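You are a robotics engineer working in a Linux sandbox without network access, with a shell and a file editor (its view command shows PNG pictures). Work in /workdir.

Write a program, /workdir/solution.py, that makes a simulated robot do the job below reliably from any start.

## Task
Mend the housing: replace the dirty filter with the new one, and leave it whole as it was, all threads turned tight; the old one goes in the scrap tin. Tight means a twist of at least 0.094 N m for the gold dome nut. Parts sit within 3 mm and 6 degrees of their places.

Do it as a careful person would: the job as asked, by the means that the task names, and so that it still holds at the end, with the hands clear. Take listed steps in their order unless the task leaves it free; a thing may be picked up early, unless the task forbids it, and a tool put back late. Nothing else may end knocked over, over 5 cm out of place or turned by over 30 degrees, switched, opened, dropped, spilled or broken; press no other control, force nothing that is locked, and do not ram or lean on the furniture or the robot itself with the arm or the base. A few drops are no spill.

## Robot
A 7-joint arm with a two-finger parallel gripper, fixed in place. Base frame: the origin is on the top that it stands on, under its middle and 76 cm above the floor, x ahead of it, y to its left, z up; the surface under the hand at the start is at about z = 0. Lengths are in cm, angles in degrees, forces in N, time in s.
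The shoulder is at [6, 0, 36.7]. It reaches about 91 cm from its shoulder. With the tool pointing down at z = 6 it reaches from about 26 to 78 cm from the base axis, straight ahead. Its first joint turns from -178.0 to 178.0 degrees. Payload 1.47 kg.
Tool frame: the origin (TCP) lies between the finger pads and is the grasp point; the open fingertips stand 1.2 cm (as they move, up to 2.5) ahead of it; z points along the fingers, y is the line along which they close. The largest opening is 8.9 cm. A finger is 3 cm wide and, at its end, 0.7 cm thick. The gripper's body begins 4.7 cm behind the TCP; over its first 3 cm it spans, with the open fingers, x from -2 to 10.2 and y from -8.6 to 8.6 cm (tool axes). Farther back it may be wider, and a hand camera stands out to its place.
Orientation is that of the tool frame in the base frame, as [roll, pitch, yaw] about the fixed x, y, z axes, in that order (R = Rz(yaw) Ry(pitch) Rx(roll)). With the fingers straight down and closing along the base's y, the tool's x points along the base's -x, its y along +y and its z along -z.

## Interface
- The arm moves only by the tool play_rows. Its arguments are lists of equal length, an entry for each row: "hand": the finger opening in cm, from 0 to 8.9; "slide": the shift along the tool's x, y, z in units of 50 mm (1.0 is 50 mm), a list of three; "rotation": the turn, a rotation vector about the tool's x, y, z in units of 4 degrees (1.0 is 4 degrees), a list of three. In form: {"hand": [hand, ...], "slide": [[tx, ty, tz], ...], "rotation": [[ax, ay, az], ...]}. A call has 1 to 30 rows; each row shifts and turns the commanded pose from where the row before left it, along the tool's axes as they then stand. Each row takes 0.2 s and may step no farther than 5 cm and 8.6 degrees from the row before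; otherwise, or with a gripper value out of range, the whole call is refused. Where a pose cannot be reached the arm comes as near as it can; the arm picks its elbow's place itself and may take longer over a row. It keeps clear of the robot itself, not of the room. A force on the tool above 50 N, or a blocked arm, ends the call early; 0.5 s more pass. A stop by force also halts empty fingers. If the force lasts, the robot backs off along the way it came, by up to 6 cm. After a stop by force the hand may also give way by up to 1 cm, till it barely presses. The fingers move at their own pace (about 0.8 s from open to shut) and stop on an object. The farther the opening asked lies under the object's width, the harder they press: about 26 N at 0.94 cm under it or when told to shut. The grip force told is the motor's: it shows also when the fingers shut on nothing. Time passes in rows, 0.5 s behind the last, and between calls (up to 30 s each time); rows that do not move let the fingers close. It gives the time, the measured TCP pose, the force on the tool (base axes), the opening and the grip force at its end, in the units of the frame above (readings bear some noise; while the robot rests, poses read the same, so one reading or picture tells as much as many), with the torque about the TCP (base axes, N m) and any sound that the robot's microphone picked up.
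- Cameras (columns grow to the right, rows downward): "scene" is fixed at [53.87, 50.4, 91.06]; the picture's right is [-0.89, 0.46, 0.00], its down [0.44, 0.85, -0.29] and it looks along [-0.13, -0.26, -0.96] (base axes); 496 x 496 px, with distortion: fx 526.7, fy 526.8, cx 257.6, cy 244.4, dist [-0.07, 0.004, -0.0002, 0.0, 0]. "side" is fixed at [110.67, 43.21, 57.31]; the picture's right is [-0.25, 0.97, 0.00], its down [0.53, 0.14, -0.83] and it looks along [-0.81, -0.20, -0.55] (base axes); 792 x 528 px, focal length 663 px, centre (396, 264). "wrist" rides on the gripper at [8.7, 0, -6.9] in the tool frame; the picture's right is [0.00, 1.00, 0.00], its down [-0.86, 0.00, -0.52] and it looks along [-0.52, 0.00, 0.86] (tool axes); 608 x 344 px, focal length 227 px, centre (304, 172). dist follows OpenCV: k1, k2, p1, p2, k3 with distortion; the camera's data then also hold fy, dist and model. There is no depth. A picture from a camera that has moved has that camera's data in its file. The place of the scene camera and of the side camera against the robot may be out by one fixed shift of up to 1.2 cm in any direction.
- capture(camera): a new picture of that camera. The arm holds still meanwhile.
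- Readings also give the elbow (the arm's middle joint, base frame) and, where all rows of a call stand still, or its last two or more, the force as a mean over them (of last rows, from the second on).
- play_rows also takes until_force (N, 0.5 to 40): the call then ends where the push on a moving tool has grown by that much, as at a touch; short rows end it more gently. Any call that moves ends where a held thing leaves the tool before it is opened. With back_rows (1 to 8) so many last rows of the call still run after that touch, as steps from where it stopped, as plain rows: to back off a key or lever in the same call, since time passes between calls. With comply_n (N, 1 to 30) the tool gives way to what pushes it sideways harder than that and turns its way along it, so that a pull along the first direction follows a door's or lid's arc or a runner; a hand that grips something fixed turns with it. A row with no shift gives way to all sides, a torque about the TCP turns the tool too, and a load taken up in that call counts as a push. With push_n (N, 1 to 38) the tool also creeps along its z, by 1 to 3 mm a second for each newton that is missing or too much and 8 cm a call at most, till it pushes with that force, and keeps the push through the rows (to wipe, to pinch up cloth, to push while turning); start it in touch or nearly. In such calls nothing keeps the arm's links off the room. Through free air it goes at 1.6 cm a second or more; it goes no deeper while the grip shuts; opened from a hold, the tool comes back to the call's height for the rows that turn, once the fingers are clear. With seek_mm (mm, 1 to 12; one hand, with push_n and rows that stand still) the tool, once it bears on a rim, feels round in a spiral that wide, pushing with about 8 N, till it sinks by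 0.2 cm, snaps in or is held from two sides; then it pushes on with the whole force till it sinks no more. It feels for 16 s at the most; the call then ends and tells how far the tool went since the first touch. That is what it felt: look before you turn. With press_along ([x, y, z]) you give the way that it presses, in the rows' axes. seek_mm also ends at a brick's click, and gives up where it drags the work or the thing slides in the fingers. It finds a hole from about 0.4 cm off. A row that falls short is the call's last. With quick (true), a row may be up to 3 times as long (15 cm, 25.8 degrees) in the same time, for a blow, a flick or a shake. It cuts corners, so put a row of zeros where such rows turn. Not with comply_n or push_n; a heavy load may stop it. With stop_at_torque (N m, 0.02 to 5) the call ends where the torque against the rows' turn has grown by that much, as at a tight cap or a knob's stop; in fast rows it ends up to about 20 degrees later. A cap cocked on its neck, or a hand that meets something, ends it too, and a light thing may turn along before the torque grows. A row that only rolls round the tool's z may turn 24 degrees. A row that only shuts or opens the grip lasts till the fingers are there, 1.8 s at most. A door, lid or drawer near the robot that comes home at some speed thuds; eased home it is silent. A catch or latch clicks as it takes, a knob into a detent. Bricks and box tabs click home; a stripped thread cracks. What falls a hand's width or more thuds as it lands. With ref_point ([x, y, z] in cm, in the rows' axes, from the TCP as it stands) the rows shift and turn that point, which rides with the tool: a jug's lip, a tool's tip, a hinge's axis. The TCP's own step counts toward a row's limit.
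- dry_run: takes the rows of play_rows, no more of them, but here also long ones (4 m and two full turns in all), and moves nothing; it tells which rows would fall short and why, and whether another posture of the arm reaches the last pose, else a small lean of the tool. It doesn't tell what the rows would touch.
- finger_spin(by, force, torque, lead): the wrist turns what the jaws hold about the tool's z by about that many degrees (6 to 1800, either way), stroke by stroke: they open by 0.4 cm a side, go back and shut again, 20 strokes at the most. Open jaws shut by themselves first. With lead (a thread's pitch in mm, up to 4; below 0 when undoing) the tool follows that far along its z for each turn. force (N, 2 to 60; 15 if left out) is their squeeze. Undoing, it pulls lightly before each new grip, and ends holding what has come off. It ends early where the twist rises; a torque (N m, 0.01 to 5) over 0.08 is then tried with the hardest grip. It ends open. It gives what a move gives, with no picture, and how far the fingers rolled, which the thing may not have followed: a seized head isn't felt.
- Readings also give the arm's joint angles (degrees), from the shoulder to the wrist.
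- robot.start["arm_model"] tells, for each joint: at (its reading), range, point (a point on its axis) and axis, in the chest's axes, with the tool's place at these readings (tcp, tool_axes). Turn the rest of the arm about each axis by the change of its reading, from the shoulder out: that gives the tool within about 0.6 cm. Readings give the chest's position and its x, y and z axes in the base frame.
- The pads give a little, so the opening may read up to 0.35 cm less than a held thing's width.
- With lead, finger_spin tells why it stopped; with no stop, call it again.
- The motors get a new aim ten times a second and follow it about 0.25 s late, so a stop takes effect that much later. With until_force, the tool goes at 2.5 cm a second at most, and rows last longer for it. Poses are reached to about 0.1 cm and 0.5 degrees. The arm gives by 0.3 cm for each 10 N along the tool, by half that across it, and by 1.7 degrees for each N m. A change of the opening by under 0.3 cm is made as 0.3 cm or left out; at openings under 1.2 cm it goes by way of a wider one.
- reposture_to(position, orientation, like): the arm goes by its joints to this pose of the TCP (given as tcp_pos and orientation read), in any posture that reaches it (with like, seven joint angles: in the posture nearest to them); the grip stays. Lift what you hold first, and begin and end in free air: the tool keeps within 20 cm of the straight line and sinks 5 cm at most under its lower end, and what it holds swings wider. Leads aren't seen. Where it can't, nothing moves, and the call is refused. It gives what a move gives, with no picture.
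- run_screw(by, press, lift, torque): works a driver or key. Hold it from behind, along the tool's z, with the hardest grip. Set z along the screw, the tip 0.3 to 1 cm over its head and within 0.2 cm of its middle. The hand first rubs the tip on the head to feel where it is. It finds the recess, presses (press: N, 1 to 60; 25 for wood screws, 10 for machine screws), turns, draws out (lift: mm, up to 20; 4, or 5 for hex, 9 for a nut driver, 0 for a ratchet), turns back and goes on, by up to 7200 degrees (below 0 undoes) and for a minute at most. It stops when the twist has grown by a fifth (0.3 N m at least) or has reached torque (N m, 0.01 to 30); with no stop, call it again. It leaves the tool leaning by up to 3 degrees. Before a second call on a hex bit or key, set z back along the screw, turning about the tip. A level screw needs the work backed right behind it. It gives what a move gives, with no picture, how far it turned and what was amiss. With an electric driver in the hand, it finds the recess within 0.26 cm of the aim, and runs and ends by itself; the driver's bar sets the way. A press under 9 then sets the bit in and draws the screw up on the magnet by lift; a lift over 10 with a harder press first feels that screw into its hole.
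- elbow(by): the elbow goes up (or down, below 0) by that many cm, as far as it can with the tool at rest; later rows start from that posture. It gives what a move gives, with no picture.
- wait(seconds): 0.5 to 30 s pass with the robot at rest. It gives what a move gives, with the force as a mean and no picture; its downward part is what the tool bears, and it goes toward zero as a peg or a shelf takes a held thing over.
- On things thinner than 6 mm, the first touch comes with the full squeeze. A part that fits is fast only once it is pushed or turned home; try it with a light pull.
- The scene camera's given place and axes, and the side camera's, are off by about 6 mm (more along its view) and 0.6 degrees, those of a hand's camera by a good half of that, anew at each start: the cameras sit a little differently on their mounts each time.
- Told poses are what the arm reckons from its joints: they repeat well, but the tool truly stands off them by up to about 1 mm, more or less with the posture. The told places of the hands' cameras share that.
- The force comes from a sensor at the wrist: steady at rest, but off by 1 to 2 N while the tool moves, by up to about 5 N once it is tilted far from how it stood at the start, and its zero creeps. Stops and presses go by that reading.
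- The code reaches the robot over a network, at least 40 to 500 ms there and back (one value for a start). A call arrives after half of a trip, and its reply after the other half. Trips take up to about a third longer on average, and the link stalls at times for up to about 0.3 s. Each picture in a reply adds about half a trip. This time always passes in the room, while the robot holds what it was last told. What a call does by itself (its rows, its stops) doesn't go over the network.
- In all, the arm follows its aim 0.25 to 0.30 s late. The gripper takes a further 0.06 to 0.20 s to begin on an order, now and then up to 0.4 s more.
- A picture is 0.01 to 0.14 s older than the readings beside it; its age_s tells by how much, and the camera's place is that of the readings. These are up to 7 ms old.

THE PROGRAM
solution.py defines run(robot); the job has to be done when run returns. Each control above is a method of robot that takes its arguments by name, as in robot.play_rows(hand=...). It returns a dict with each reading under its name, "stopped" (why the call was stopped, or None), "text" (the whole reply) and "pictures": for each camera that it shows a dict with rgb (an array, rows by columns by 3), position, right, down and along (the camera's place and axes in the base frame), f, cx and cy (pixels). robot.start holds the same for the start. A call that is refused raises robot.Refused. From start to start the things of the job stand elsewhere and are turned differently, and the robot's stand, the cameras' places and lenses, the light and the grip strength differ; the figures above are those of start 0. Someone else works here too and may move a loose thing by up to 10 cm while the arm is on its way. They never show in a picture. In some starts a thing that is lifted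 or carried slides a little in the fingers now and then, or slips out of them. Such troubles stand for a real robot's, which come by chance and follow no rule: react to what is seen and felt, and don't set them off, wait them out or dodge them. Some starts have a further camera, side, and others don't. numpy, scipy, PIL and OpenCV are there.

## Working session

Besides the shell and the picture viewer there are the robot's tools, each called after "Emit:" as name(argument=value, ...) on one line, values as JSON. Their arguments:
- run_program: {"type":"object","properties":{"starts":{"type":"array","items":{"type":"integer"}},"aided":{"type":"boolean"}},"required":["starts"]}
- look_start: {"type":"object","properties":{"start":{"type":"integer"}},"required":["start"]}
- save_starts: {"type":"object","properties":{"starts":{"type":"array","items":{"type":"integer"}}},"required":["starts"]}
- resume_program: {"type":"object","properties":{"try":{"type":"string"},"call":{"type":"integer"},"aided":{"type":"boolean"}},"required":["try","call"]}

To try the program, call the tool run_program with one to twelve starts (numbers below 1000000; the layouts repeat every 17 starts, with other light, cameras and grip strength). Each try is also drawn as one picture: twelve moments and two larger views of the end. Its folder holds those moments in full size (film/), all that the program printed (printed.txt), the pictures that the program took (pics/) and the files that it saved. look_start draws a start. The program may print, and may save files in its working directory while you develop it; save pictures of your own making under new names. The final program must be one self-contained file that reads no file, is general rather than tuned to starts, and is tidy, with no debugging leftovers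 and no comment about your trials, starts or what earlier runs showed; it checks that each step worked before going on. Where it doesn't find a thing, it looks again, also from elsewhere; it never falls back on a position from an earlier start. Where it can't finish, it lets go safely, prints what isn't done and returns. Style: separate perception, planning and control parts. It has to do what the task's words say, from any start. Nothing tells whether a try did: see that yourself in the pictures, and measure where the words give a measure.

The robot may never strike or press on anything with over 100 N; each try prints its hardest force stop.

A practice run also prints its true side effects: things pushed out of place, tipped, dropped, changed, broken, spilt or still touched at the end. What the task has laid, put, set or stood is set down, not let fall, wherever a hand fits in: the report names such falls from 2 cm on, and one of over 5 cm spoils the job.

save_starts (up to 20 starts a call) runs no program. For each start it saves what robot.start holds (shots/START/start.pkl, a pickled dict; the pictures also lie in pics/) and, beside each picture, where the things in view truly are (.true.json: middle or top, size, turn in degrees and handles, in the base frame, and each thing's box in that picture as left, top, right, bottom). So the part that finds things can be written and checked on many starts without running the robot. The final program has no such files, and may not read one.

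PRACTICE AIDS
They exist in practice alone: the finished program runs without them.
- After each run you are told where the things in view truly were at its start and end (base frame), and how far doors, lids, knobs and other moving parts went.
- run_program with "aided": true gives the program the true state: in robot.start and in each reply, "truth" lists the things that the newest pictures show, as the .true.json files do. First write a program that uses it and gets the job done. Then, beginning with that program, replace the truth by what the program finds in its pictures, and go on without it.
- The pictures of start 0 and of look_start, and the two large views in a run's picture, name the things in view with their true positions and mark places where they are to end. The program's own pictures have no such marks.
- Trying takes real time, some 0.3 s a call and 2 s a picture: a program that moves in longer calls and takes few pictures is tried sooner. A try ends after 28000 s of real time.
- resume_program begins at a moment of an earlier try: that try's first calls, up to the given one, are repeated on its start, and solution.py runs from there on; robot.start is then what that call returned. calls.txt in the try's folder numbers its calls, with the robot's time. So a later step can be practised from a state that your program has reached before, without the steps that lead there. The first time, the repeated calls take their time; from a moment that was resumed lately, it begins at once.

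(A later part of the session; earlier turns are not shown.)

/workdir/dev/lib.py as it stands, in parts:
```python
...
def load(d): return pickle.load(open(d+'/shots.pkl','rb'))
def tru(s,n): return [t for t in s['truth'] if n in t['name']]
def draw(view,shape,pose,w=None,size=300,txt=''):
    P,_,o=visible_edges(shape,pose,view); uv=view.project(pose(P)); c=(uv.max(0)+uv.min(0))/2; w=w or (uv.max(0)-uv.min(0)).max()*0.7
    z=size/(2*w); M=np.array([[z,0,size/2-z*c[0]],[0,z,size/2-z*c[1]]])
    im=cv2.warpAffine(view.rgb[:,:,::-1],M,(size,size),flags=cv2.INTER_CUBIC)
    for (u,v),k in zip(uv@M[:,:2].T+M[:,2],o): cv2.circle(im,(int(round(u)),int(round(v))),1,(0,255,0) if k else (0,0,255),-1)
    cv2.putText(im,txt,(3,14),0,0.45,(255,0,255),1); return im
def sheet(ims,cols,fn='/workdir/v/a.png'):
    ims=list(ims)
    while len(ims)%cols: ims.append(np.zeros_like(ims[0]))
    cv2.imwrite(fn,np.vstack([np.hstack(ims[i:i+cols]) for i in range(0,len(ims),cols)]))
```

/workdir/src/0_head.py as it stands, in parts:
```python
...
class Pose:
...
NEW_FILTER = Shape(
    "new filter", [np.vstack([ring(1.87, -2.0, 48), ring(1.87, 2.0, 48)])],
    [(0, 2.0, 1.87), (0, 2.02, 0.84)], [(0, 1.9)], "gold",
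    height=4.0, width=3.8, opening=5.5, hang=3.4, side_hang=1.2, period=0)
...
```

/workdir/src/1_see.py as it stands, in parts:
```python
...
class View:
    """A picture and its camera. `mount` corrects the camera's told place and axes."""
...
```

View /workdir/runs/021_start104/film.png

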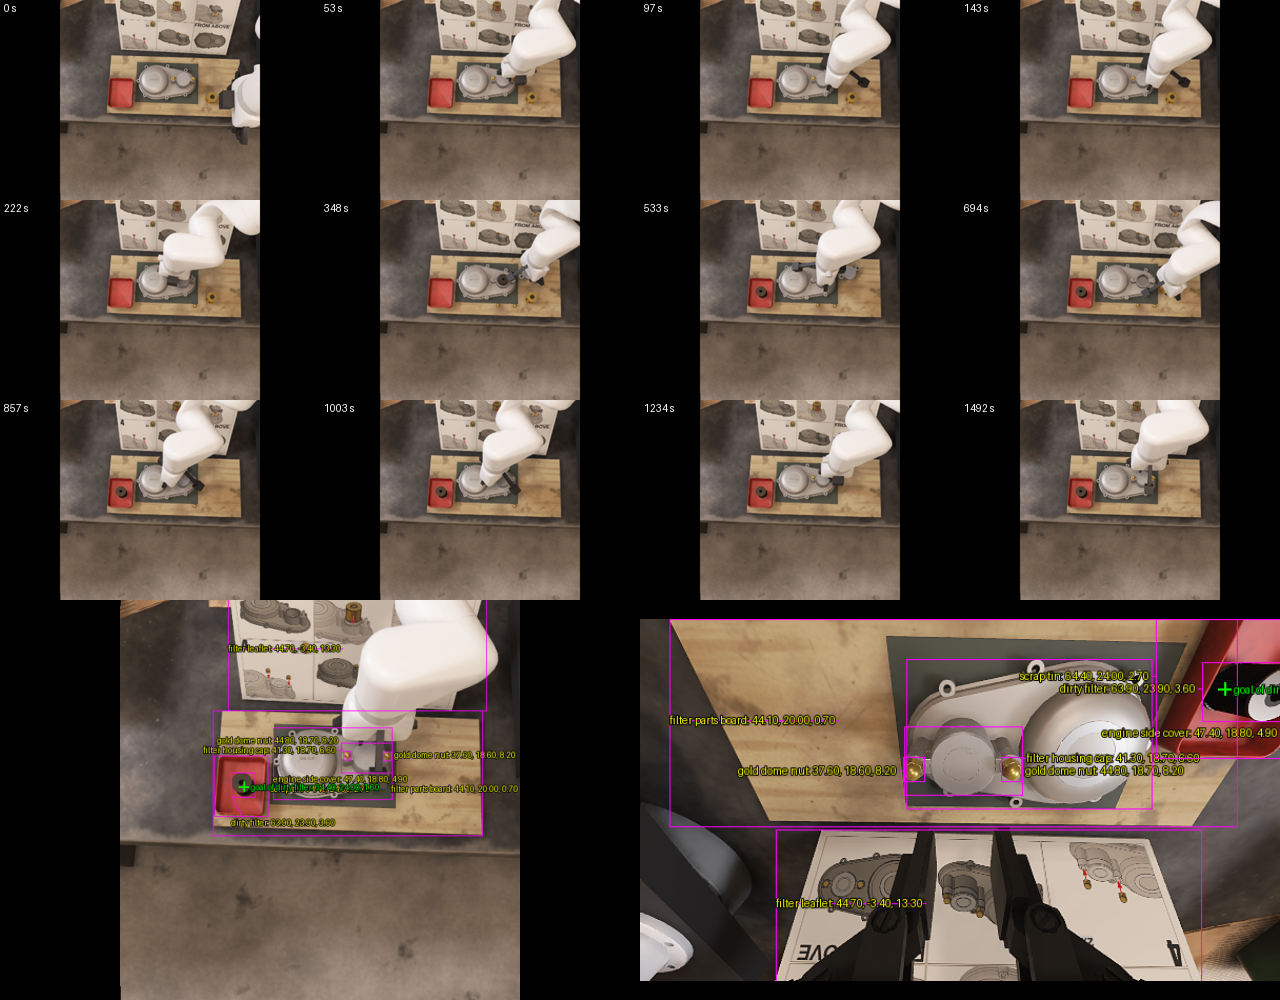

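```bash
cd /workdir && ls -la --time-style=full-iso runs/021_start103 runs/021_start104 runs/018_start10* | grep -E "log.txt|film.png|calls.txt|start" ; cat dev/lib.py; cat dev/sheet.py; grep -n -E "screw_on" runs/021_start104/log.txt | cut -c1-260 | sed -n 1,60p
```

```text
runs/018_start101:
-rw-r--r--  1 agent agent    4825 1970-01-01 00:00:00.000000000 +0000 calls.txt
-rw-r--r--  1 agent agent 1141461 1970-01-01 00:00:00.000000000 +0000 film.png
-rw-r--r--  1 agent agent   37795 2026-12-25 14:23:22.166037290 +0000 log.txt
runs/018_start102:
-rw-r--r--  1 agent agent    4661 1970-01-01 00:00:00.000000000 +0000 calls.txt
-rw-r--r--  1 agent agent 1064145 1970-01-01 00:00:00.000000000 +0000 film.png
-rw-r--r--  1 agent agent   36871 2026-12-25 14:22:49.774038745 +0000 log.txt
runs/018_start103:
-rw-r--r--  1 agent agent    4275 1970-01-01 00:00:00.000000000 +0000 calls.txt
-rw-r--r--  1 agent agent 1098419 1970-01-01 00:00:00.000000000 +0000 film.png
-rw-r--r--  1 agent agent   33428 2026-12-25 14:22:52.986038600 +0000 log.txt
runs/018_start104:
-rw-r--r--  1 agent agent    2559 1970-01-01 00:00:00.000000000 +0000 calls.txt
-rw-r--r--  1 agent agent 1045218 1970-01-01 00:00:00.000000000 +0000 film.png
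-rw-r--r--  1 agent agent   20915 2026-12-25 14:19:56.758046515 +0000 log.txt
runs/021_start103:
-rw-r--r--  1 agent agent    20739 1970-01-01 00:00:00.000000000 +0000 calls.txt
-rw-r--r--  1 agent agent  1101700 1970-01-01 00:00:00.000000000 +0000 film.png
-rw-r--r--  1 agent agent   182221 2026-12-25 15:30:46.389855668 +0000 log.txt
runs/021_start104:
-rw-r--r--  1 agent agent    20229 1970-01-01 00:00:00.000000000 +0000 calls.txt
-rw-r--r--  1 agent agent  1055123 1970-01-01 00:00:00.000000000 +0000 film.png
-rw-r--r--  1 agent agent   180410 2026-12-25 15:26:19.769867642 +0000 log.txt
import glob,pickle
for _f in sorted(glob.glob('/workdir/src/*.py')): exec(compile(open(_f).read(),_f,'exec'))
def load(d): return pickle.load(open(d+'/shots.pkl','rb'))
def tru(s,n): return [t for t in s['truth'] if n in t['name']]
def draw(view,shape,pose,w=None,size=300,txt=''):
    P,_,o=visible_edges(shape,pose,view); uv=view.project(pose(P)); c=(uv.max(0)+uv.min(0))/2; w=w or (uv.max(0)-uv.min(0)).max()*0.7
    z=size/(2*w); M=np.array([[z,0,size/2-z*c[0]],[0,z,size/2-z*c[1]]])
    im=cv2.warpAffine(view.rgb[:,:,::-1],M,(size,size),flags=cv2.INTER_CUBIC)
    for (u,v),k in zip(uv@M[:,:2].T+M[:,2],o): cv2.circle(im,(int(round(u)),int(round(v))),1,(0,255,0) if k else (0,0,255),-1)
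    cv2.putText(im,txt,(3,14),0,0.45,(255,0,255),1); return im
def sheet(ims,cols,fn='/workdir/v/a.png'):
    ims=list(ims)
    while len(ims)%cols: ims.append(np.zeros_like(ims[0]))
    cv2.imwrite(fn,np.vstack([np.hstack(ims[i:i+cols]) for i in range(0,len(ims),cols)]))
import pickle,cv2,numpy as np,sys
d=sys.argv[1]; idx=[int(i) for i in sys.argv[2].split(',')]; cols=int(sys.argv[3]); box=[int(i) for i in sys.argv[4].split(',')] if len(sys.argv)>4 else [0,0,608,344]; z=float(sys.argv[5]) if len(sys.argv)>5 else 1
S=pickle.load(open(d+'/shots.pkl','rb'))
ims=[]
for i in idx:
    im=S[i]['pictures']['wrist']['rgb'][box[1]:box[3],box[0]:box[2],::-1]
    im=cv2.resize(im,None,fx=z,fy=z,interpolation=cv2.INTER_CUBIC).copy(); cv2.putText(im,f"{i} {S[i].get('tag','')}",(3,15),0,0.5,(0,255,0),1); ims.append(im)
while len(ims)%cols: ims.append(np.zeros_like(ims[0]))
cv2.imwrite('v/a.png',np.vstack([np.hstack(ims[i:i+cols]) for i in range(0,len(ims),cols)]))
581:471 play transfer>screw_on>line_up>carry>follow 774.2 [44.81, 18.86, 11.65] [179.9, -0.1, 90.3] F [-0.5, 0.0, -0.2] T 0.01 w 1.27 J [21, 16, 5, 137, -3, 27, -62] 
582:472 PIC 50 transfer>screw_on>line_up>update_cover>look new [41.3, 18.9, 5.0] y131 t0 ; cap [41.3, 18.9, 6.6] y-179 t0 ; nut [44.8, 19.0, 9.7] y0 t0 ; nut [36.2, 27.8, 2.0] y-60 t0 ; dir [63.9, 23.9, 3.6] y-180 t0 ; cover [47.4, 19.0, 4.9] y-180 t0
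585:473 play ransfer>screw_on>set_down>settle>move>follow 778.0 [44.77, 18.88, 11.6] [179.8, 0.1, 146.1] F [-0.6, 0.1, -0.4] T 0.01 w 1.27 J [10, 17, 15, 137, -10, 27, -113] 
586:474 play transfer>screw_on>set_down>settle>follow 779.3 [44.85, 18.89, 11.71] [179.8, 0.1, 146.0] F [-0.5, 0.2, -0.6] T 0.0 w 1.27 J [10, 17, 15, 137, -9, 27, -113] 
587:475 play ransfer>screw_on>set_down>move_z>move>follow 781.0 [44.83, 18.86, 10.84] [179.8, 0.1, 146.1] F [-0.3, -0.2, 0.2] T 0.02 w 1.27 J [13, 18, 12, 137, -9, 26, -114] stopped in row 5: the force on the tool changed by as much as was asked; the commanded
588:476 play transfer>screw_on>roll 785.7 [44.79, 18.96, 10.77] [179.8, 0.1, -93.8] F [-2.3, 2.8, -2.8] T 0.02 w 1.27 J [55, 20, -27, 136, 20, 27, 105] 
589:477 play r>screw_on>held_by_thread>move_z>move>follow 786.6 [44.77, 18.66, 10.8] [180.0, 0.0, -93.9] F [-0.9, -0.1, -9.1] T 0.01 w 1.31 J [55, 20, -27, 137, 20, 27, 105] 
590:478 play r>screw_on>held_by_thread>move_z>move>follow 787.5 [44.82, 18.85, 10.8] [-179.8, 0.1, -93.8] F [-3.0, -0.3, -6.1] T 0.0 w 1.27 J [55, 20, -27, 136, 20, 27, 105] 
591:479 play transfer>screw_on>swing_back>set_fingers 789.6 [44.84, 18.86, 10.81] [-179.8, 0.1, -93.8] F [-0.3, 0.1, -0.1] T 0.01 w 2.83 J [55, 20, -27, 136, 20, 27, 105] 
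592:480 play transfer>screw_on>swing_back>roll 792.3 [44.84, 18.89, 10.94] [-179.8, 0.0, 146.5] F [-0.9, 0.7, 0.1] T 0.0 w 2.83 J [9, 18, 16, 137, -11, 26, -112] 
593:481 play nsfer>screw_on>swing_back>move_z>move>follow 793.1 [44.84, 18.84, 10.69] [-179.8, -0.1, 146.1] F [-0.5, 0.3, 0.0] T 0.0 w 2.83 J [9, 18, 15, 137, -11, 26, -112] 
594:482 wait transfer>screw_on>twist 794.3 [44.84, 18.84, 10.7] [-179.8, -0.1, 146.1] F [-0.5, 0.2, -0.1] T 0.0 w 2.83 J [9, 18, 15, 137, -11, 26, -112] 
595:483 wait transfer>screw_on>twist 795.4 [44.84, 18.84, 10.7] [-179.8, -0.1, 146.1] F [-0.5, 0.3, -0.1] T 0.0 w 2.83 J [9, 18, 15, 137, -11, 26, -112] 
596:484 wait transfer>screw_on>twist 796.6 [44.84, 18.84, 10.7] [-179.8, -0.1, 146.1] F [-0.6, 0.2, -0.1] T 0.0 w 2.83 J [9, 18, 15, 137, -11, 26, -112] 
597:485 play transfer>screw_on>grip>grip>set_fingers 798.0 [44.82, 18.81, 10.69] [-179.8, -0.1, 146.1] F [-1.3, -0.9, 0.0] T -0.01 w 1.27 J [9, 18, 15, 137, -11, 26, -112] 
598:486 play transfer>screw_on>run_down>roll 805.5 [44.83, 18.78, 10.61] [179.9, -0.1, -94.1] F [-0.2, -2.3, 0.0] T -0.01 w 1.31 J [55, 20, -27, 136, 20, 27, 105] 
599:487 wait transfer>screw_on>run_down>twist 806.6 [44.83, 18.79, 10.61] [179.9, -0.1, -94.1] F [-0.1, -2.3, -0.1] T 0.0 w 1.31 J [55, 20, -27, 136, 20, 27, 105] 
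600:488 wait transfer>screw_on>run_down>twist 807.8 [44.83, 18.79, 10.61] [179.9, -0.1, -94.1] F [0.2, -2.1, -0.1] T 0.01 w 1.31 J [55, 20, -27, 136, 20, 27, 105] 
601:489 wait transfer>screw_on>run_down>twist 809.0 [44.83, 18.79, 10.61] [179.9, -0.2, -94.0] F [0.4, -2.1, -0.2] T 0.01 w 1.27 J [55, 20, -27, 136, 20, 27, 105] 
602:490 play transfer>screw_on>swing_back>set_fingers 810.4 [44.85, 18.84, 10.74] [179.8, -0.2, -94.0] F [-0.7, 0.3, -0.3] T 0.01 w 2.83 J [55, 20, -28, 136, 20, 28, 105] 
603:491 play transfer>screw_on>swing_back>roll 813.1 [44.87, 18.81, 10.71] [179.8, 0.0, 146.6] F [-0.4, -0.4, 0.0] T 0.01 w 2.83 J [8, 18, 16, 137, -12, 26, -112] 
604:492 play nsfer>screw_on>swing_back>move_z>move>follow 814.0 [44.84, 18.83, 10.53] [179.8, 0.0, 146.3] F [-0.5, -0.1, 0.1] T 0.01 w 2.83 J [8, 19, 16, 137, -12, 25, -112] 
605:493 wait transfer>screw_on>twist 815.1 [44.84, 18.82, 10.53] [179.8, 0.0, 146.3] F [-0.6, -0.2, 0.1] T 0.01 w 2.83 J [8, 19, 16, 137, -12, 25, -112] 
606:494 wait transfer>screw_on>twist 816.3 [44.84, 18.82, 10.53] [179.8, 0.0, 146.3] F [-0.6, -0.1, 0.1] T 0.01 w 2.83 J [8, 19, 16, 137, -12, 25, -112] 
607:495 wait transfer>screw_on>twist 817.4 [44.84, 18.82, 10.53] [179.8, 0.0, 146.3] F [-0.6, -0.2, 0.1] T 0.01 w 2.83 J [8, 19, 16, 137, -12, 25, -112] 
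608:496 play transfer>screw_on>grip>grip>set_fingers 818.9 [44.82, 18.79, 10.53] [179.9, 0.0, 146.3] F [-1.0, -1.1, 0.1] T 0.01 w 1.27 J [8, 19, 16, 137, -12, 26, -112] 
609:497 play transfer>screw_on>run_down>roll 824.3 [44.82, 18.81, 10.45] [-180.0, 0.0, -93.7] F [0.9, 0.8, 0.1] T 0.0 w 1.27 J [55, 21, -27, 136, 21, 27, 104] 
610:498 wait transfer>screw_on>run_down>twist 825.5 [44.82, 18.81, 10.45] [-180.0, 0.0, -93.7] F [0.4, 0.6, -0.3] T 0.0 w 1.27 J [55, 21, -27, 136, 21, 27, 104] 
611:499 wait transfer>screw_on>run_down>twist 826.6 [44.82, 18.81, 10.45] [-180.0, 0.0, -93.7] F [0.3, 0.5, -0.2] T 0.0 w 1.27 J [55, 21, -27, 136, 21, 27, 104] 
612:500 wait transfer>screw_on>run_down>twist 827.8 [44.82, 18.81, 10.45] [-180.0, 0.0, -93.7] F [0.3, 0.4, -0.3] T 0.0 w 1.27 J [55, 21, -27, 136, 21, 27, 104] 
613:501 play transfer>screw_on>swing_back>set_fingers 830.0 [44.83, 18.8, 10.5] [-180.0, 0.0, -93.7] F [-0.6, -0.1, -0.5] T 0.01 w 2.83 J [55, 20, -27, 136, 21, 27, 104] 
614:502 play transfer>screw_on>swing_back>roll 832.7 [44.88, 18.86, 10.47] [-179.9, 0.0, 146.4] F [-0.6, 0.1, -0.3] T 0.01 w 2.83 J [8, 19, 17, 137, -13, 26, -111] 
615:503 play nsfer>screw_on>swing_back>move_z>move>follow 833.5 [44.88, 18.89, 10.36] [-180.0, 0.0, 146.1] F [-0.8, 0.2, -0.3] T 0.0 w 2.83 J [8, 19, 17, 136, -13, 26, -111] 
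616:504 wait transfer>screw_on>twist 834.7 [44.86, 18.87, 10.35] [-180.0, 0.0, 146.1] F [-0.8, 0.2, -0.2] T 0.01 w 2.83 J [8, 19, 17, 137, -13, 26, -111] 
617:505 wait transfer>screw_on>twist 835.8 [44.86, 18.87, 10.35] [-180.0, 0.0, 146.1] F [-0.7, 0.2, -0.2] T 0.0 w 2.83 J [8, 19, 17, 137, -13, 26, -111] 
618:506 wait transfer>screw_on>twist 837.0 [44.86, 18.87, 10.35] [-180.0, 0.0, 146.1] F [-0.7, 0.1, -0.2] T 0.0 w 2.83 J [8, 19, 17, 137, -13, 26, -111] 
619:507 play transfer>screw_on>grip>grip>set_fingers 838.5 [44.81, 18.83, 10.32] [-179.8, 0.0, 146.0] F [-2.0, -1.9, -0.1] T 0.0 w 1.27 J [8, 19, 17, 137, -13, 26, -111] 
620:508 play transfer>screw_on>run_down>roll 845.5 [44.84, 18.81, 10.24] [-179.8, 0.0, -93.7] F [0.5, 0.6, -0.1] T -0.01 w 1.27 J [57, 21, -29, 136, 23, 26, 103] 
621:509 wait transfer>screw_on>run_down>twist 846.7 [44.84, 18.81, 10.24] [-179.8, 0.0, -93.7] F [0.3, 0.4, -0.4] T -0.01 w 1.27 J [57, 21, -29, 136, 23, 26, 103] 
622:510 wait transfer>screw_on>run_down>twist 847.8 [44.84, 18.81, 10.24] [-179.8, 0.0, -93.7] F [0.0, 0.2, -0.5] T -0.01 w 1.27 J [57, 21, -29, 136, 23, 26, 103] 
623:511 wait transfer>screw_on>run_down>twist 849.0 [44.84, 18.81, 10.24] [-179.8, 0.0, -93.7] F [0.1, 0.2, -0.7] T 0.0 w 1.27 J [57, 21, -29, 136, 23, 26, 103] 
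624:512 play transfer>screw_on>swing_back>set_fingers 851.2 [44.87, 18.84, 10.32] [-179.9, 0.0, -93.7] F [-0.4, -0.1, -0.1] T 0.0 w 2.83 J [57, 21, -29, 136, 23, 27, 103] 
625:513 play transfer>screw_on>swing_back>roll 853.9 [44.82, 18.87, 10.38] [-179.9, 0.2, 146.3] F [-0.7, 0.3, 0.2] T 0.01 w 2.83 J [9, 19, 16, 137, -12, 25, -111] 
626:514 play nsfer>screw_on>swing_back>move_z>move>follow 854.7 [44.9, 18.86, 10.2] [-179.9, 0.2, 146.0] F [-0.7, 0.1, 0.1] T 0.01 w 2.83 J [9, 19, 15, 137, -12, 25, -111] 
627:515 wait transfer>screw_on>twist 855.9 [44.88, 18.85, 10.2] [-179.9, 0.2, 146.0] F [-0.7, 0.0, 0.1] T 0.01 w 2.83 J [9, 19, 15, 137, -12, 25, -111] 
628:516 wait transfer>screw_on>twist 857.0 [44.88, 18.85, 10.19] [-179.9, 0.2, 146.0] F [-0.7, 0.0, 0.1] T 0.01 w 2.83 J [9, 19, 15, 137, -12, 25, -111] 
629:517 wait transfer>screw_on>twist 858.2 [44.88, 18.85, 10.19] [-179.9, 0.2, 146.0] F [-0.9, 0.0, 0.2] T 0.01 w 2.83 J [9, 19, 15, 137, -12, 25, -111] 
630:518 play transfer>screw_on>grip>grip>set_fingers 859.6 [44.86, 18.82, 10.19] [-179.9, 0.2, 146.0] F [-1.5, -1.0, 0.1] T 0.01 w 1.31 J [9, 19, 15, 137, -12, 25, -111] 
631:519 play transfer>screw_on>run_down>roll 865.1 [44.82, 18.85, 10.09] [180.0, 0.1, -93.7] F [-0.2, 0.4, -0.1] T -0.01 w 1.27 J [56, 22, -28, 136, 23, 26, 103] 
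632:520 wait transfer>screw_on>run_down>twist 866.2 [44.82, 18.85, 10.09] [-180.0, 0.1, -93.6] F [-0.2, 0.1, -0.1] T -0.01 w 1.27 J [56, 22, -28, 136, 23, 26, 103] 
633:521 wait transfer>screw_on>run_down>twist 867.4 [44.82, 18.85, 10.09] [-180.0, 0.1, -93.6] F [-0.3, 0.3, -0.1] T -0.01 w 1.27 J [56, 22, -28, 136, 23, 26, 103] 
634:522 wait transfer>screw_on>run_down>twist 868.5 [44.82, 18.85, 10.09] [-180.0, 0.1, -93.6] F [-0.1, 0.2, -0.1] T 0.0 w 1.27 J [56, 22, -28, 136, 23, 26, 103] 
635:523 play transfer>screw_on>swing_back>set_fingers 870.8 [44.84, 18.87, 10.1] [-180.0, 0.1, -93.6] F [-0.8, -0.2, -0.2] T 0.01 w 2.83 J [56, 22, -28, 136, 23, 26, 103] 
636:524 play transfer>screw_on>swing_back>roll 873.5 [44.86, 18.85, 10.07] [179.8, 0.2, 146.5] F [-0.6, -0.3, -0.3] T 0.0 w 2.83 J [8, 20, 17, 137, -14, 25, -111] 
637:525 play nsfer>screw_on>swing_back>move_z>move>follow 874.4 [44.88, 18.85, 10.15] [179.8, 0.1, 146.1] F [-0.6, 0.2, -0.4] T 0.01 w 2.83 J [8, 20, 17, 137, -13, 25, -110] 
638:526 wait transfer>screw_on>twist 875.5 [44.88, 18.85, 10.15] [179.8, 0.1, 146.1] F [-0.6, 0.1, -0.4] T 0.01 w 2.83 J [8, 20, 17, 137, -13, 25, -110] 
639:527 wait transfer>screw_on>twist 876.6 [44.88, 18.85, 10.15] [179.8, 0.1, 146.1] F [-0.6, 0.1, -0.3] T 0.01 w 2.83 J [8, 20, 17, 137, -13, 25, -110] 
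640:528 wait transfer>screw_on>twist 877.8 [44.88, 18.85, 10.15] [179.8, 0.1, 146.1] F [-0.6, 0.2, -0.2] T 0.02 w 2.83 J [8, 20, 17, 137, -13, 25, -110] 
641:529 play transfer>screw_on>grip>grip>set_fingers 879.3 [44.85, 18.8, 10.14] [179.9, 0.1, 146.1] F [-2.0, -1.9, 0.1] T 0.02 w 1.31 J [8, 19, 17, 137, -13, 25, -110] 
642:530 play transfer>screw_on>run_down>roll 884.7 [44.84, 18.83, 10.09] [-179.9, 0.2, -93.7] F [-0.1, 1.0, -0.1] T 0.0 w 1.31 J [57, 22, -28, 136, 24, 26, 102] 
```

```bash
cd /workdir && grep -n -E "screw_on" runs/021_start104/log.txt | sed -n 61,400p | grep -v -E "swing_back" | awk '{ $3=substr($3,length($3)-20); print }' | sed -E 's/ J \[[^]]*\]//; s/\[-?1(79|80)\.[0-9], -?0\.[0-9], /[/' | cut -c1-190 | grep -v wait | head -90
```

```text
652:540 play grip>grip>set_fingers 898.3 [44.84, 18.81, 10.13] [146.2] F [-1.5, -1.1, 0.4] T 0.0 w 1.31
653:541 play crew_on>run_down>roll 904.2 [44.82, 18.81, 10.06] [-93.7] F [0.1, 0.1, 0.0] T -0.01 w 1.27
663:551 play grip>grip>set_fingers 917.4 [44.83, 18.8, 10.1] [146.1] F [-2.1, -1.9, 0.3] T 0.01 w 1.27
664:552 play crew_on>run_down>roll 924.4 [44.83, 18.85, 10.02] [-94.0] F [0.4, 0.5, -0.3] T 0.0 w 1.27
674:562 play grip>grip>set_fingers 938.6 [44.8, 18.79, 10.12] [146.2] F [-2.2, -2.3, 0.3] T 0.0 w 1.27
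675:563 play crew_on>run_down>roll 944.6 [44.83, 18.79, 10.04] [-92.0] F [-2.0, -0.2, -0.4] T -0.02 w 1.27 stopped in row 20: the torque grew by the amount asked; the commanded pose is now t
679:567 play crew_on>run_down>roll 949.2 [44.83, 18.79, 10.04] [-93.7] F [-0.9, 0.2, 0.0] T -0.03 w 1.27 stopped in row 1: the torque grew by the amount asked; the commanded pose is now the 
689:577 play grip>grip>set_fingers 962.6 [44.84, 18.78, 10.05] [146.6] F [-0.8, -0.4, -0.1] T 0.0 w 1.27
690:578 play crew_on>run_down>roll 963.5 [44.85, 18.78, 10.05] [145.9] F [-0.4, -0.1, -0.4] T 0.05 w 1.27 stopped in row 2: the torque grew by the amount asked; the commanded pose is now the
694:582 play crew_on>run_down>roll 967.9 [44.85, 18.78, 10.05] [144.3] F [-0.7, 0.3, -0.5] T -0.01 w 1.27 stopped in row 2: the torque grew by the amount asked; the commanded pose is now the
698:586 play crew_on>run_down>roll 972.3 [44.85, 18.77, 10.05] [142.9] F [-0.7, 0.2, -0.2] T -0.01 w 1.27 stopped in row 2: the torque grew by the amount asked; the commanded pose is now the
702:590 play crew_on>run_down>roll 976.7 [44.85, 18.77, 10.05] [141.7] F [-1.2, 0.0, 0.7] T -0.04 w 1.27 stopped in row 2: the torque grew by the amount asked; the commanded pose is now the 
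706:594 play crew_on>run_down>roll 981.0 [44.85, 18.77, 10.05] [141.4] F [-1.1, 0.2, 0.1] T -0.05 w 1.27 stopped in row 2: the torque grew by the amount asked; the commanded pose is now the 
710:598 play crew_on>run_down>roll 985.4 [44.84, 18.77, 10.05] [139.9] F [-1.0, 0.4, -0.3] T -0.03 w 1.27 stopped in row 2: the torque grew by the amount asked; the commanded pose is now the
714:602 play crew_on>run_down>roll 989.8 [44.84, 18.77, 10.05] [138.2] F [-0.8, 0.4, -0.3] T -0.03 w 1.27 stopped in row 2: the torque grew by the amount asked; the commanded pose is now the
718:606 play crew_on>run_down>roll 994.2 [44.85, 18.77, 10.05] [136.6] F [-1.3, -0.1, 0.0] T -0.06 w 1.27 stopped in row 2: the torque grew by the amount asked; the commanded pose is now the
722:610 play crew_on>run_down>roll 998.8 [44.84, 18.77, 10.05] [135.5] F [-1.1, -0.1, -0.2] T 0.03 w 1.27 stopped in row 2: the torque grew by the amount asked; the commanded pose is now the
726:614 play crew_on>run_down>roll 1003.1 [44.84, 18.78, 10.05] [135.2] F [-0.9, -0.2, 0.2] T -0.07 w 1.27 stopped in row 2: the torque grew by the amount asked; the commanded pose is now th
730:618 play crew_on>run_down>roll 1007.5 [44.84, 18.78, 10.05] [134.4] F [-1.8, -0.1, 0.8] T -0.08 w 1.27 stopped in row 2: the torque grew by the amount asked; the commanded pose is now th
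734:622 play crew_on>run_down>roll 1011.8 [44.84, 18.77, 10.05] [134.2] F [-1.4, -0.3, 0.6] T -0.05 w 1.27 stopped in row 2: the torque grew by the amount asked; the commanded pose is now th
738:626 play crew_on>run_down>roll 1016.2 [44.83, 18.78, 10.05] [133.2] F [-0.4, 0.8, -0.4] T -0.07 w 1.31 stopped in row 2: the torque grew by the amount asked; the commanded pose is now th
742:630 play crew_on>run_down>roll 1020.5 [44.83, 18.78, 10.05] [133.2] F [-1.1, -0.2, -0.3] T -0.06 w 1.31 stopped in row 2: the torque grew by the amount asked; the commanded pose is now t
746:634 play crew_on>run_down>roll 1024.9 [44.84, 18.78, 10.05] [132.7] F [-0.7, 0.0, -0.4] T -0.06 w 1.31 stopped in row 2: the torque grew by the amount asked; the commanded pose is now th
750:638 play crew_on>run_down>roll 1029.3 [44.83, 18.78, 10.05] [131.3] F [-0.2, 0.3, -0.6] T -0.08 w 1.31 stopped in row 2: the torque grew by the amount asked; the commanded pose is now th
754:642 play crew_on>run_down>roll 1033.7 [44.83, 18.78, 10.05] [129.9] F [-0.8, 0.0, -0.2] T -0.08 w 1.31 stopped in row 2: the torque grew by the amount asked; the commanded pose is now th
758:646 play crew_on>run_down>roll 1038.0 [44.82, 18.79, 10.05] [129.7] F [-0.8, -0.1, -0.3] T -0.06 w 1.31 stopped in row 2: the torque grew by the amount asked; the commanded pose is now t
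762:650 play crew_on>run_down>roll 1042.4 [44.83, 18.78, 10.04] [129.0] F [-0.5, -0.3, -0.4] T -0.08 w 1.31 stopped in row 2: the torque grew by the amount asked; the commanded pose is now t
766:654 play crew_on>run_down>roll 1046.7 [44.83, 18.79, 10.04] [128.5] F [-0.5, -0.3, -0.3] T -0.09 w 1.31 stopped in row 2: the torque grew by the amount asked; the commanded pose is now t
770:658 play crew_on>run_down>roll 1051.2 [44.83, 18.78, 10.04] [127.3] F [-0.2, -0.1, -0.5] T -0.09 w 1.31 stopped in row 2: the torque grew by the amount asked; the commanded pose is now t
774:662 play crew_on>run_down>roll 1055.6 [44.81, 18.8, 10.04] [125.8] F [-0.8, 0.1, -0.3] T -0.05 w 1.31 stopped in row 2: the torque grew by the amount asked; the commanded pose is now the
778:666 play crew_on>run_down>roll 1059.9 [44.82, 18.79, 10.04] [125.5] F [-1.2, 0.0, -0.6] T -0.05 w 1.31 stopped in row 2: the torque grew by the amount asked; the commanded pose is now th
782:670 play crew_on>run_down>roll 1064.3 [44.81, 18.81, 10.04] [124.5] F [-0.5, -0.1, -0.4] T -0.11 w 1.31 stopped in row 2: the torque grew by the amount asked; the commanded pose is now t
786:674 play crew_on>run_down>roll 1068.6 [44.82, 18.8, 10.04] [124.3] F [-0.9, -0.3, 0.0] T -0.08 w 1.31 stopped in row 2: the torque grew by the amount asked; the commanded pose is now the
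790:678 play crew_on>run_down>roll 1072.9 [44.81, 18.81, 10.04] [124.1] F [-0.4, 0.1, -0.4] T -0.06 w 1.31 stopped in row 2: the torque grew by the amount asked; the commanded pose is now th
794:682 play crew_on>run_down>roll 1077.3 [44.81, 18.8, 10.03] [122.6] F [-0.8, -0.6, 0.2] T -0.03 w 1.31 stopped in row 2: the torque grew by the amount asked; the commanded pose is now the
798:686 play crew_on>run_down>roll 1081.7 [44.8, 18.82, 10.03] [121.9] F [-0.3, -0.1, -0.5] T 0.02 w 1.31 stopped in row 2: the torque grew by the amount asked; the commanded pose is now the
806:694 play screw_on>tighten>roll 1090.6 [44.8, 18.83, 10.03] [120.3] F [-1.1, -0.1, 0.6] T 0.19 w 1.31
811:699 play screw_on>tighten>roll 1096.0 [44.8, 18.84, 10.03] [118.3] F [-1.2, -0.3, 0.1] T 0.29 w 1.37
816:704 play screw_on>tighten>roll 1101.5 [44.76, 18.84, 10.03] [116.3] F [-0.7, 0.0, -0.7] T 0.26 w 1.37
821:709 play screw_on>tighten>roll 1106.9 [44.76, 18.85, 10.03] [114.4] F [-1.2, -0.1, -0.1] T 0.18 w 1.37
826:714 play screw_on>tighten>roll 1112.4 [44.76, 18.86, 10.03] [112.4] F [-1.0, 0.1, -0.4] T 0.24 w 1.41
831:719 play n>tighten>set_fingers 1118.5 [44.76, 18.8, 10.02] [111.6] F [-0.7, -0.2, -0.5] T 0.0 w 2.79
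832:720 play se>move_z>move>follow 1119.5 [44.84, 18.86, 13.6] [111.6] F [-0.7, 0.0, -0.6] T -0.01 w 2.79
849:734 play >line_up>carry>follow 1143.0 [37.69, 18.48, 11.66] [90.6] F [-0.8, 0.2, -0.9] T -0.01 w 1.27
850:735 PIC 53 transfer>screw_on>line_up>update_cover>look new [41.3, 18.7, 5.0] y132 t0 ; cap [41.3, 18.8, 6.6] y-179 t0 ; nut [44.8, 18.8, 8.2] y30 t0 ; nut [37.7, 18.6, 9.7] y1 t0 ; cover
853:736 play wn>settle>move>follow 1147.2 [37.64, 18.48, 11.63] [150.4] F [-0.6, -0.1, -1.1] T 0.01 w 1.27
854:737 play et_down>settle>follow 1148.4 [37.6, 18.6, 11.74] [150.4] F [-0.5, -0.1, -0.7] T -0.01 w 1.27
855:738 play wn>move_z>move>follow 1150.1 [37.62, 18.61, 10.86] [150.4] F [-1.1, -0.5, 0.1] T -0.01 w 1.27 stopped in row 5: the force on the tool changed by as much as was asked; the comman
856:739 play ransfer>screw_on>roll 1154.9 [37.62, 18.61, 10.78] [-89.9] F [-1.8, 0.8, -3.8] T 0.01 w 1.27
857:740 play ad>move_z>move>follow 1155.8 [37.67, 18.55, 10.96] [-89.7] F [1.0, -0.2, -7.4] T 0.01 w 1.27
858:741 play ad>move_z>move>follow 1156.6 [37.62, 18.53, 10.81] [-89.5] F [-1.7, -0.1, -5.7] T 0.02 w 1.27
865:748 play grip>grip>set_fingers 1167.0 [37.59, 18.52, 10.7] [150.3] F [-2.4, -2.3, -0.5] T 0.01 w 1.27
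866:749 play crew_on>run_down>roll 1172.0 [37.6, 18.59, 10.62] [-90.1] F [-3.6, 0.0, -0.3] T 0.01 w 1.27
876:759 play grip>grip>set_fingers 1185.5 [37.63, 18.6, 10.55] [150.3] F [-1.0, -0.2, -0.3] T -0.01 w 1.27
877:760 play crew_on>run_down>roll 1191.7 [37.62, 18.62, 10.46] [-89.5] F [-0.1, 0.5, -0.5] T 0.0 w 1.27
887:770 play grip>grip>set_fingers 1205.9 [37.66, 18.58, 10.33] [150.1] F [-1.1, -1.0, -0.3] T -0.01 w 1.31
888:771 play crew_on>run_down>roll 1212.5 [37.62, 18.6, 10.26] [-89.6] F [-0.3, 0.0, -0.4] T 0.0 w 1.31
898:781 play grip>grip>set_fingers 1226.4 [37.61, 18.58, 10.13] [150.1] F [-1.8, -2.0, -0.5] T -0.01 w 1.31
899:782 play crew_on>run_down>roll 1233.1 [37.61, 18.54, 10.08] [-89.7] F [0.8, 0.0, -0.8] T -0.01 w 1.31
909:792 play grip>grip>set_fingers 1247.0 [37.6, 18.55, 10.1] [150.5] F [-0.8, -0.7, -0.4] T 0.01 w 1.27
910:793 play crew_on>run_down>roll 1252.8 [37.62, 18.6, 10.04] [-89.9] F [0.9, -1.0, -0.6] T 0.0 w 1.27
920:803 play grip>grip>set_fingers 1267.0 [37.66, 18.57, 10.15] [150.4] F [-1.0, -1.2, -0.5] T 0.0 w 1.27
921:804 play crew_on>run_down>roll 1273.6 [37.63, 18.62, 10.09] [-89.5] F [0.3, 0.2, -0.6] T 0.0 w 1.27
931:814 play grip>grip>set_fingers 1287.5 [37.65, 18.52, 10.12] [150.3] F [-1.8, -2.1, -0.2] T 0.02 w 1.27
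932:815 play crew_on>run_down>roll 1292.2 [37.62, 18.63, 10.03] [-89.8] F [-1.8, 0.0, -0.5] T 0.02 w 1.27
942:825 play grip>grip>set_fingers 1305.5 [37.58, 18.6, 10.12] [150.1] F [-1.5, -1.5, -0.2] T -0.01 w 1.27
943:826 play crew_on>run_down>roll 1311.2 [37.62, 18.57, 10.04] [-87.8] F [-1.0, -0.2, -0.6] T -0.02 w 1.31 stopped in row 20: the torque grew by the amount asked; the commanded pose is now 
947:830 play crew_on>run_down>roll 1315.8 [37.62, 18.57, 10.04] [-88.7] F [-1.0, -0.1, 0.1] T -0.03 w 1.27 stopped in row 1: the torque grew by the amount asked; the commanded pose is now th
957:840 play grip>grip>set_fingers 1328.9 [37.59, 18.59, 10.03] [151.3] F [-0.3, -0.2, -0.5] T -0.02 w 1.27
958:841 play crew_on>run_down>roll 1329.9 [37.59, 18.59, 10.03] [149.1] F [-0.3, 0.2, -0.6] T -0.02 w 1.27 stopped in row 2: the torque grew by the amount asked; the commanded pose is now th
962:845 play crew_on>run_down>roll 1334.3 [37.6, 18.58, 10.03] [147.2] F [-0.7, -0.2, 0.0] T -0.05 w 1.27 stopped in row 2: the torque grew by the amount asked; the commanded pose is now the
966:849 play crew_on>run_down>roll 1338.7 [37.6, 18.58, 10.03] [146.0] F [-1.2, -1.0, 0.5] T 0.04 w 1.27 stopped in row 2: the torque grew by the amount asked; the commanded pose is now the 
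970:853 play crew_on>run_down>roll 1343.1 [37.61, 18.58, 10.03] [144.6] F [-0.8, 0.0, -0.2] T -0.04 w 1.27 stopped in row 2: the torque grew by the amount asked; the commanded pose is now th
974:857 play crew_on>run_down>roll 1347.4 [37.61, 18.58, 10.03] [144.4] F [0.2, 0.4, -0.8] T -0.03 w 1.27 stopped in row 1: the torque grew by the amount asked; the commanded pose is now the
978:861 play crew_on>run_down>roll 1351.8 [37.61, 18.58, 10.03] [143.3] F [-1.0, 0.0, -0.6] T -0.03 w 1.27 stopped in row 2: the torque grew by the amount asked; the commanded pose is now th
982:865 play crew_on>run_down>roll 1356.1 [37.61, 18.58, 10.03] [143.1] F [-0.2, 0.1, -0.9] T -0.04 w 1.27 stopped in row 2: the torque grew by the amount asked; the commanded pose is now th
986:869 play crew_on>run_down>roll 1360.5 [37.61, 18.57, 10.03] [141.7] F [-0.7, -0.5, -0.5] T -0.07 w 1.27 stopped in row 2: the torque grew by the amount asked; the commanded pose is now t
990:873 play crew_on>run_down>roll 1364.8 [37.62, 18.57, 10.03] [141.5] F [-0.7, -0.2, -0.1] T -0.02 w 1.27 stopped in row 2: the torque grew by the amount asked; the commanded pose is now t
994:877 play crew_on>run_down>roll 1369.2 [37.62, 18.57, 10.03] [140.9] F [0.3, 0.0, -0.7] T -0.06 w 1.27 stopped in row 2: the torque grew by the amount asked; the commanded pose is now the
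998:881 play crew_on>run_down>roll 1373.5 [37.62, 18.57, 10.03] [140.7] F [-1.3, -0.7, -0.2] T -0.06 w 1.27 stopped in row 2: the torque grew by the amount asked; the commanded pose is now t
```

```bash
cd /workdir && f(){ sed -n "$2" runs/$1/log.txt | awk '{ $3=substr($3,length($3)-12); print }' | sed -E 's/ J \[[^]]*\]//; s/\[-?1(79|80)\.[0-9], -?0\.[0-9], /[/' | cut -c1-${3:-130}; }; f 021_start104 674,700p 250; echo ...; f 021_start104 790,832p
```

```text
562 play p>set_fingers 938.6 [44.8, 18.79, 10.12] [146.2] F [-2.2, -2.3, 0.3] T 0.0 w 1.27
563 play run_down>roll 944.6 [44.83, 18.79, 10.04] [-92.0] F [-2.0, -0.2, -0.4] T -0.02 w 1.27 stopped in row 20: the torque grew by the amount asked; the commanded pose is now the measured one
564 wait un_down>twist 945.8 [44.83, 18.79, 10.04] [-91.9] F [-1.3, -0.2, -0.2] T 0.0 w 1.27
565 wait un_down>twist 946.9 [44.83, 18.79, 10.04] [-91.9] F [-1.0, 0.0, -0.3] T 0.0 w 1.27
566 wait un_down>twist 948.1 [44.83, 18.79, 10.04] [-91.9] F [-0.9, 0.0, -0.1] T 0.01 w 1.27
567 play run_down>roll 949.2 [44.83, 18.79, 10.04] [-93.7] F [-0.9, 0.2, 0.0] T -0.03 w 1.27 stopped in row 1: the torque grew by the amount asked; the commanded pose is now the measured one
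568 wait un_down>twist 950.3 [44.83, 18.79, 10.04] [-93.6] F [-0.9, 0.2, -0.2] T -0.01 w 1.27
569 wait un_down>twist 951.5 [44.83, 18.79, 10.04] [-93.6] F [-0.8, 0.1, -0.2] T -0.01 w 1.27
570 wait un_down>twist 952.6 [44.83, 18.79, 10.04] [-93.6] F [-0.8, 0.2, 0.0] T 0.0 w 1.27
571 play k>set_fingers 954.1 [44.83, 18.79, 10.04] [-93.6] F [-0.8, 0.2, -0.2] T 0.0 w 2.83
572 play ing_back>roll 956.9 [44.85, 18.83, 10.01] [146.8] F [-0.4, 0.3, -1.1] T 0.01 w 2.83
573 play z>move>follow 957.7 [44.85, 18.79, 10.06] [146.7] F [-0.5, 0.1, -0.4] T 0.01 w 2.83
574 wait crew_on>twist 958.9 [44.85, 18.8, 10.06] [146.7] F [-0.6, 0.3, -0.4] T 0.01 w 2.83
575 wait crew_on>twist 960.0 [44.85, 18.79, 10.06] [146.7] F [-0.6, 0.3, -0.4] T 0.01 w 2.83
576 wait crew_on>twist 961.2 [44.85, 18.79, 10.06] [146.7] F [-0.6, 0.2, -0.3] T 0.01 w 2.83
577 play p>set_fingers 962.6 [44.84, 18.78, 10.05] [146.6] F [-0.8, -0.4, -0.1] T 0.0 w 1.27
578 play run_down>roll 963.5 [44.85, 18.78, 10.05] [145.9] F [-0.4, -0.1, -0.4] T 0.05 w 1.27 stopped in row 2: the torque grew by the amount asked; the commanded pose is now the measured one
579 wait un_down>twist 964.7 [44.85, 18.78, 10.05] [145.9] F [-0.8, 0.2, -0.2] T 0.02 w 1.27
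580 wait un_down>twist 965.9 [44.85, 18.78, 10.05] [145.9] F [-0.6, 0.1, -0.3] T 0.02 w 1.27
581 wait un_down>twist 967.0 [44.85, 18.78, 10.05] [145.9] F [-0.7, 0.2, -0.3] T 0.01 w 1.27
582 play run_down>roll 967.9 [44.85, 18.78, 10.05] [144.3] F [-0.7, 0.3, -0.5] T -0.01 w 1.27 stopped in row 2: the torque grew by the amount asked; the commanded pose is now the measured one
583 wait un_down>twist 969.1 [44.85, 18.78, 10.05] [144.3] F [-0.6, 0.1, -0.3] T -0.01 w 1.27
584 wait un_down>twist 970.2 [44.85, 18.78, 10.05] [144.3] F [-0.7, 0.2, -0.3] T 0.0 w 1.27
585 wait un_down>twist 971.4 [44.85, 18.78, 10.05] [144.3] F [-0.8, 0.0, -0.1] T 0.0 w 1.27
586 play run_down>roll 972.3 [44.85, 18.77, 10.05] [142.9] F [-0.7, 0.2, -0.2] T -0.01 w 1.27 stopped in row 2: the torque grew by the amount asked; the commanded pose is now the measured one
587 wait un_down>twist 973.5 [44.85, 18.77, 10.05] [142.9] F [-0.7, 0.1, 0.1] T 0.0 w 1.27
588 wait un_down>twist 974.6 [44.85, 18.77, 10.05] [143.0] F [-0.7, 0.0, 0.0] T 0.0 w 1.27
...
678 play run_down>roll 1072.9 [44.81, 18.81, 10.04] [124.1] F [-0.4, 0.1, -0.4] T -0.06 w 1.31 stopped in row 2: the torque grew b
679 wait un_down>twist 1074.1 [44.81, 18.81, 10.04] [124.1] F [-0.6, -0.2, -0.3] T 0.0 w 1.31
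680 wait un_down>twist 1075.2 [44.81, 18.81, 10.04] [124.1] F [-1.4, -1.0, 0.7] T -0.01 w 1.31
681 wait un_down>twist 1076.3 [44.81, 18.81, 10.04] [124.1] F [-0.6, -0.4, -0.4] T -0.04 w 1.31
682 play run_down>roll 1077.3 [44.81, 18.8, 10.03] [122.6] F [-0.8, -0.6, 0.2] T -0.03 w 1.31 stopped in row 2: the torque grew by
683 wait un_down>twist 1078.4 [44.81, 18.81, 10.03] [122.7] F [0.0, -0.7, -0.4] T 0.05 w 1.31
684 wait un_down>twist 1079.6 [44.81, 18.81, 10.04] [122.7] F [-0.1, -0.6, -0.5] T 0.07 w 1.31
685 wait un_down>twist 1080.8 [44.81, 18.81, 10.04] [122.7] F [0.4, -0.7, -0.6] T 0.0 w 1.31
686 play run_down>roll 1081.7 [44.8, 18.82, 10.03] [121.9] F [-0.3, -0.1, -0.5] T 0.02 w 1.31 stopped in row 2: the torque grew by
687 wait un_down>twist 1082.8 [44.8, 18.83, 10.03] [121.9] F [-0.2, -0.1, -0.5] T 0.08 w 1.31
688 wait un_down>twist 1084.0 [44.8, 18.83, 10.03] [121.9] F [0.3, 0.4, -0.6] T 0.03 w 1.31
689 wait un_down>twist 1085.1 [44.8, 18.83, 10.03] [121.9] F [-0.3, 0.1, -0.3] T 0.1 w 1.31
690 wait tighten>twist 1086.3 [44.8, 18.83, 10.03] [121.9] F [-0.3, 0.2, -0.6] T 0.07 w 1.31
691 wait tighten>twist 1087.4 [44.8, 18.82, 10.03] [121.9] F [-0.9, -0.1, -0.2] T 0.02 w 1.31
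692 wait tighten>twist 1088.6 [44.8, 18.83, 10.03] [121.9] F [-0.2, -0.1, -0.5] T 0.07 w 1.31
693 wait tighten>twist 1089.7 [44.8, 18.82, 10.03] [121.9] F [-0.9, -0.4, -0.5] T 0.07 w 1.31
694 play >tighten>roll 1090.6 [44.8, 18.83, 10.03] [120.3] F [-1.1, -0.1, 0.6] T 0.19 w 1.31
695 wait tighten>twist 1091.7 [44.8, 18.83, 10.03] [120.1] F [-0.9, 0.4, 0.1] T 0.15 w 1.31
696 wait tighten>twist 1092.9 [44.8, 18.83, 10.03] [120.1] F [-1.8, 0.0, 1.1] T 0.1 w 1.31
697 wait tighten>twist 1094.0 [44.8, 18.83, 10.03] [120.1] F [-1.5, -0.1, 0.3] T 0.12 w 1.31
698 wait tighten>twist 1095.2 [44.8, 18.83, 10.03] [120.1] F [-0.4, 0.5, -0.5] T 0.12 w 1.31
699 play >tighten>roll 1096.0 [44.8, 18.84, 10.03] [118.3] F [-1.2, -0.3, 0.1] T 0.29 w 1.37
700 wait tighten>twist 1097.2 [44.8, 18.84, 10.03] [118.0] F [-0.7, 0.3, -0.5] T 0.19 w 1.37
701 wait tighten>twist 1098.3 [44.8, 18.84, 10.03] [118.0] F [-1.3, 0.0, 0.3] T 0.1 w 1.37
702 wait tighten>twist 1099.5 [44.8, 18.84, 10.03] [118.0] F [-0.9, 0.1, 0.2] T 0.11 w 1.37
703 wait tighten>twist 1100.6 [44.8, 18.84, 10.03] [118.0] F [-0.5, 0.1, -0.3] T 0.13 w 1.37
704 play >tighten>roll 1101.5 [44.76, 18.84, 10.03] [116.3] F [-0.7, 0.0, -0.7] T 0.26 w 1.37
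705 wait tighten>twist 1102.6 [44.77, 18.84, 10.03] [116.0] F [-0.7, 0.3, -0.5] T 0.18 w 1.37
706 wait tighten>twist 1103.8 [44.77, 18.84, 10.03] [116.0] F [-0.5, 0.3, -0.4] T 0.13 w 1.37
707 wait tighten>twist 1104.9 [44.76, 18.84, 10.03] [116.0] F [0.0, 0.6, -0.6] T 0.16 w 1.37
708 wait tighten>twist 1106.1 [44.76, 18.84, 10.03] [116.0] F [-1.1, 0.1, -0.5] T 0.16 w 1.37
709 play >tighten>roll 1106.9 [44.76, 18.85, 10.03] [114.4] F [-1.2, -0.1, -0.1] T 0.18 w 1.37
710 wait tighten>twist 1108.1 [44.76, 18.85, 10.03] [114.1] F [-0.5, -0.1, -0.1] T 0.19 w 1.37
711 wait tighten>twist 1109.2 [44.76, 18.85, 10.03] [114.0] F [-0.5, -0.3, -0.6] T 0.12 w 1.37
712 wait tighten>twist 1110.4 [44.76, 18.85, 10.03] [114.0] F [-0.1, 0.3, -0.7] T 0.14 w 1.37
713 wait tighten>twist 1111.5 [44.76, 18.85, 10.03] [114.0] F [-1.3, -0.3, -0.1] T 0.12 w 1.37
714 play >tighten>roll 1112.4 [44.76, 18.86, 10.03] [112.4] F [-1.0, 0.1, -0.4] T 0.24 w 1.41
715 wait tighten>twist 1113.5 [44.76, 18.85, 10.03] [112.2] F [-1.3, 2.2, -0.2] T 0.17 w 1.41
716 wait tighten>twist 1114.7 [44.76, 18.85, 10.03] [112.1] F [-1.2, 2.6, -0.3] T 0.1 w 1.41
717 wait tighten>twist 1115.8 [44.76, 18.85, 10.03] [112.1] F [-0.9, 2.7, -0.6] T 0.1 w 1.41
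718 wait tighten>twist 1117.0 [44.76, 18.85, 10.03] [112.1] F [-0.7, 3.1, -0.7] T 0.13 w 1.41
719 play n>set_fingers 1118.5 [44.76, 18.8, 10.02] [111.6] F [-0.7, -0.2, -0.5] T 0.0 w 2.79
720 play z>move>follow 1119.5 [44.84, 18.86, 13.6] [111.6] F [-0.7, 0.0, -0.6] T -0.01 w 2.79
```

```bash
cd /workdir && cat > dev/t8.py <<'E'
exec(open('dev/lib.py').read())
import sys
ims=[]
for d,idx in (('runs/021_start104',[18,17]),('runs/021_start103',[18,17])):
    S=load(d)
    for i in idx:
        s=S[i]; v=View(s['pictures']['wrist'],s['mount']); t=tru(s,'new')[0]
        print(s['tag'],t, s['tcp']['tcp_pos'],s['mount'].round(3))
        p=Pose(np.array(t['centre'],float))
        ims.append(draw(v,NEW_FILTER,p,size=480,txt='truth'))
sheet(ims,2)
E
python3 dev/t8.py
```

```text
transfer>insert>line_up>update_cover>look {'name': 'new filter', 'centre': [41.3, 18.8, 8.7], 'size': [3.8, 3.8, 4.0], 'yaw': -96.0, 'tilt': 2, 'foot_top_z': [6.6, 10.8]} [41.27, 18.79, 11.92] [-0.203 -0.026  0.474 -0.004  0.001 -0.   ]
transfer>take>look {'name': 'new filter', 'centre': [30.3, 24.8, 3.2], 'size': [3.8, 3.8, 4.0], 'yaw': -52.0, 'tilt': 0, 'foot_top_z': [1.2, 5.2]} [30.54, 24.91, 10.49] [-0.203 -0.026  0.474 -0.004  0.001 -0.   ]
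transfer>insert>line_up>update_cover>look {'name': 'new filter', 'centre': [41.4, 19.2, 8.5], 'size': [3.8, 3.8, 4.0], 'yaw': 159.0, 'tilt': 3, 'foot_top_z': [6.4, 10.6]} [41.6, 19.24, 11.8] [ 0.001  0.068 -0.622 -0.003  0.003  0.006]
transfer>take>look {'name': 'new filter', 'centre': [28.3, 21.6, 3.2], 'size': [3.8, 3.8, 4.0], 'yaw': -158.0, 'tilt': 0, 'foot_top_z': [1.2, 5.2]} [28.72, 21.92, 10.49] [ 0.001  0.068 -0.622 -0.003  0.003  0.006]
```

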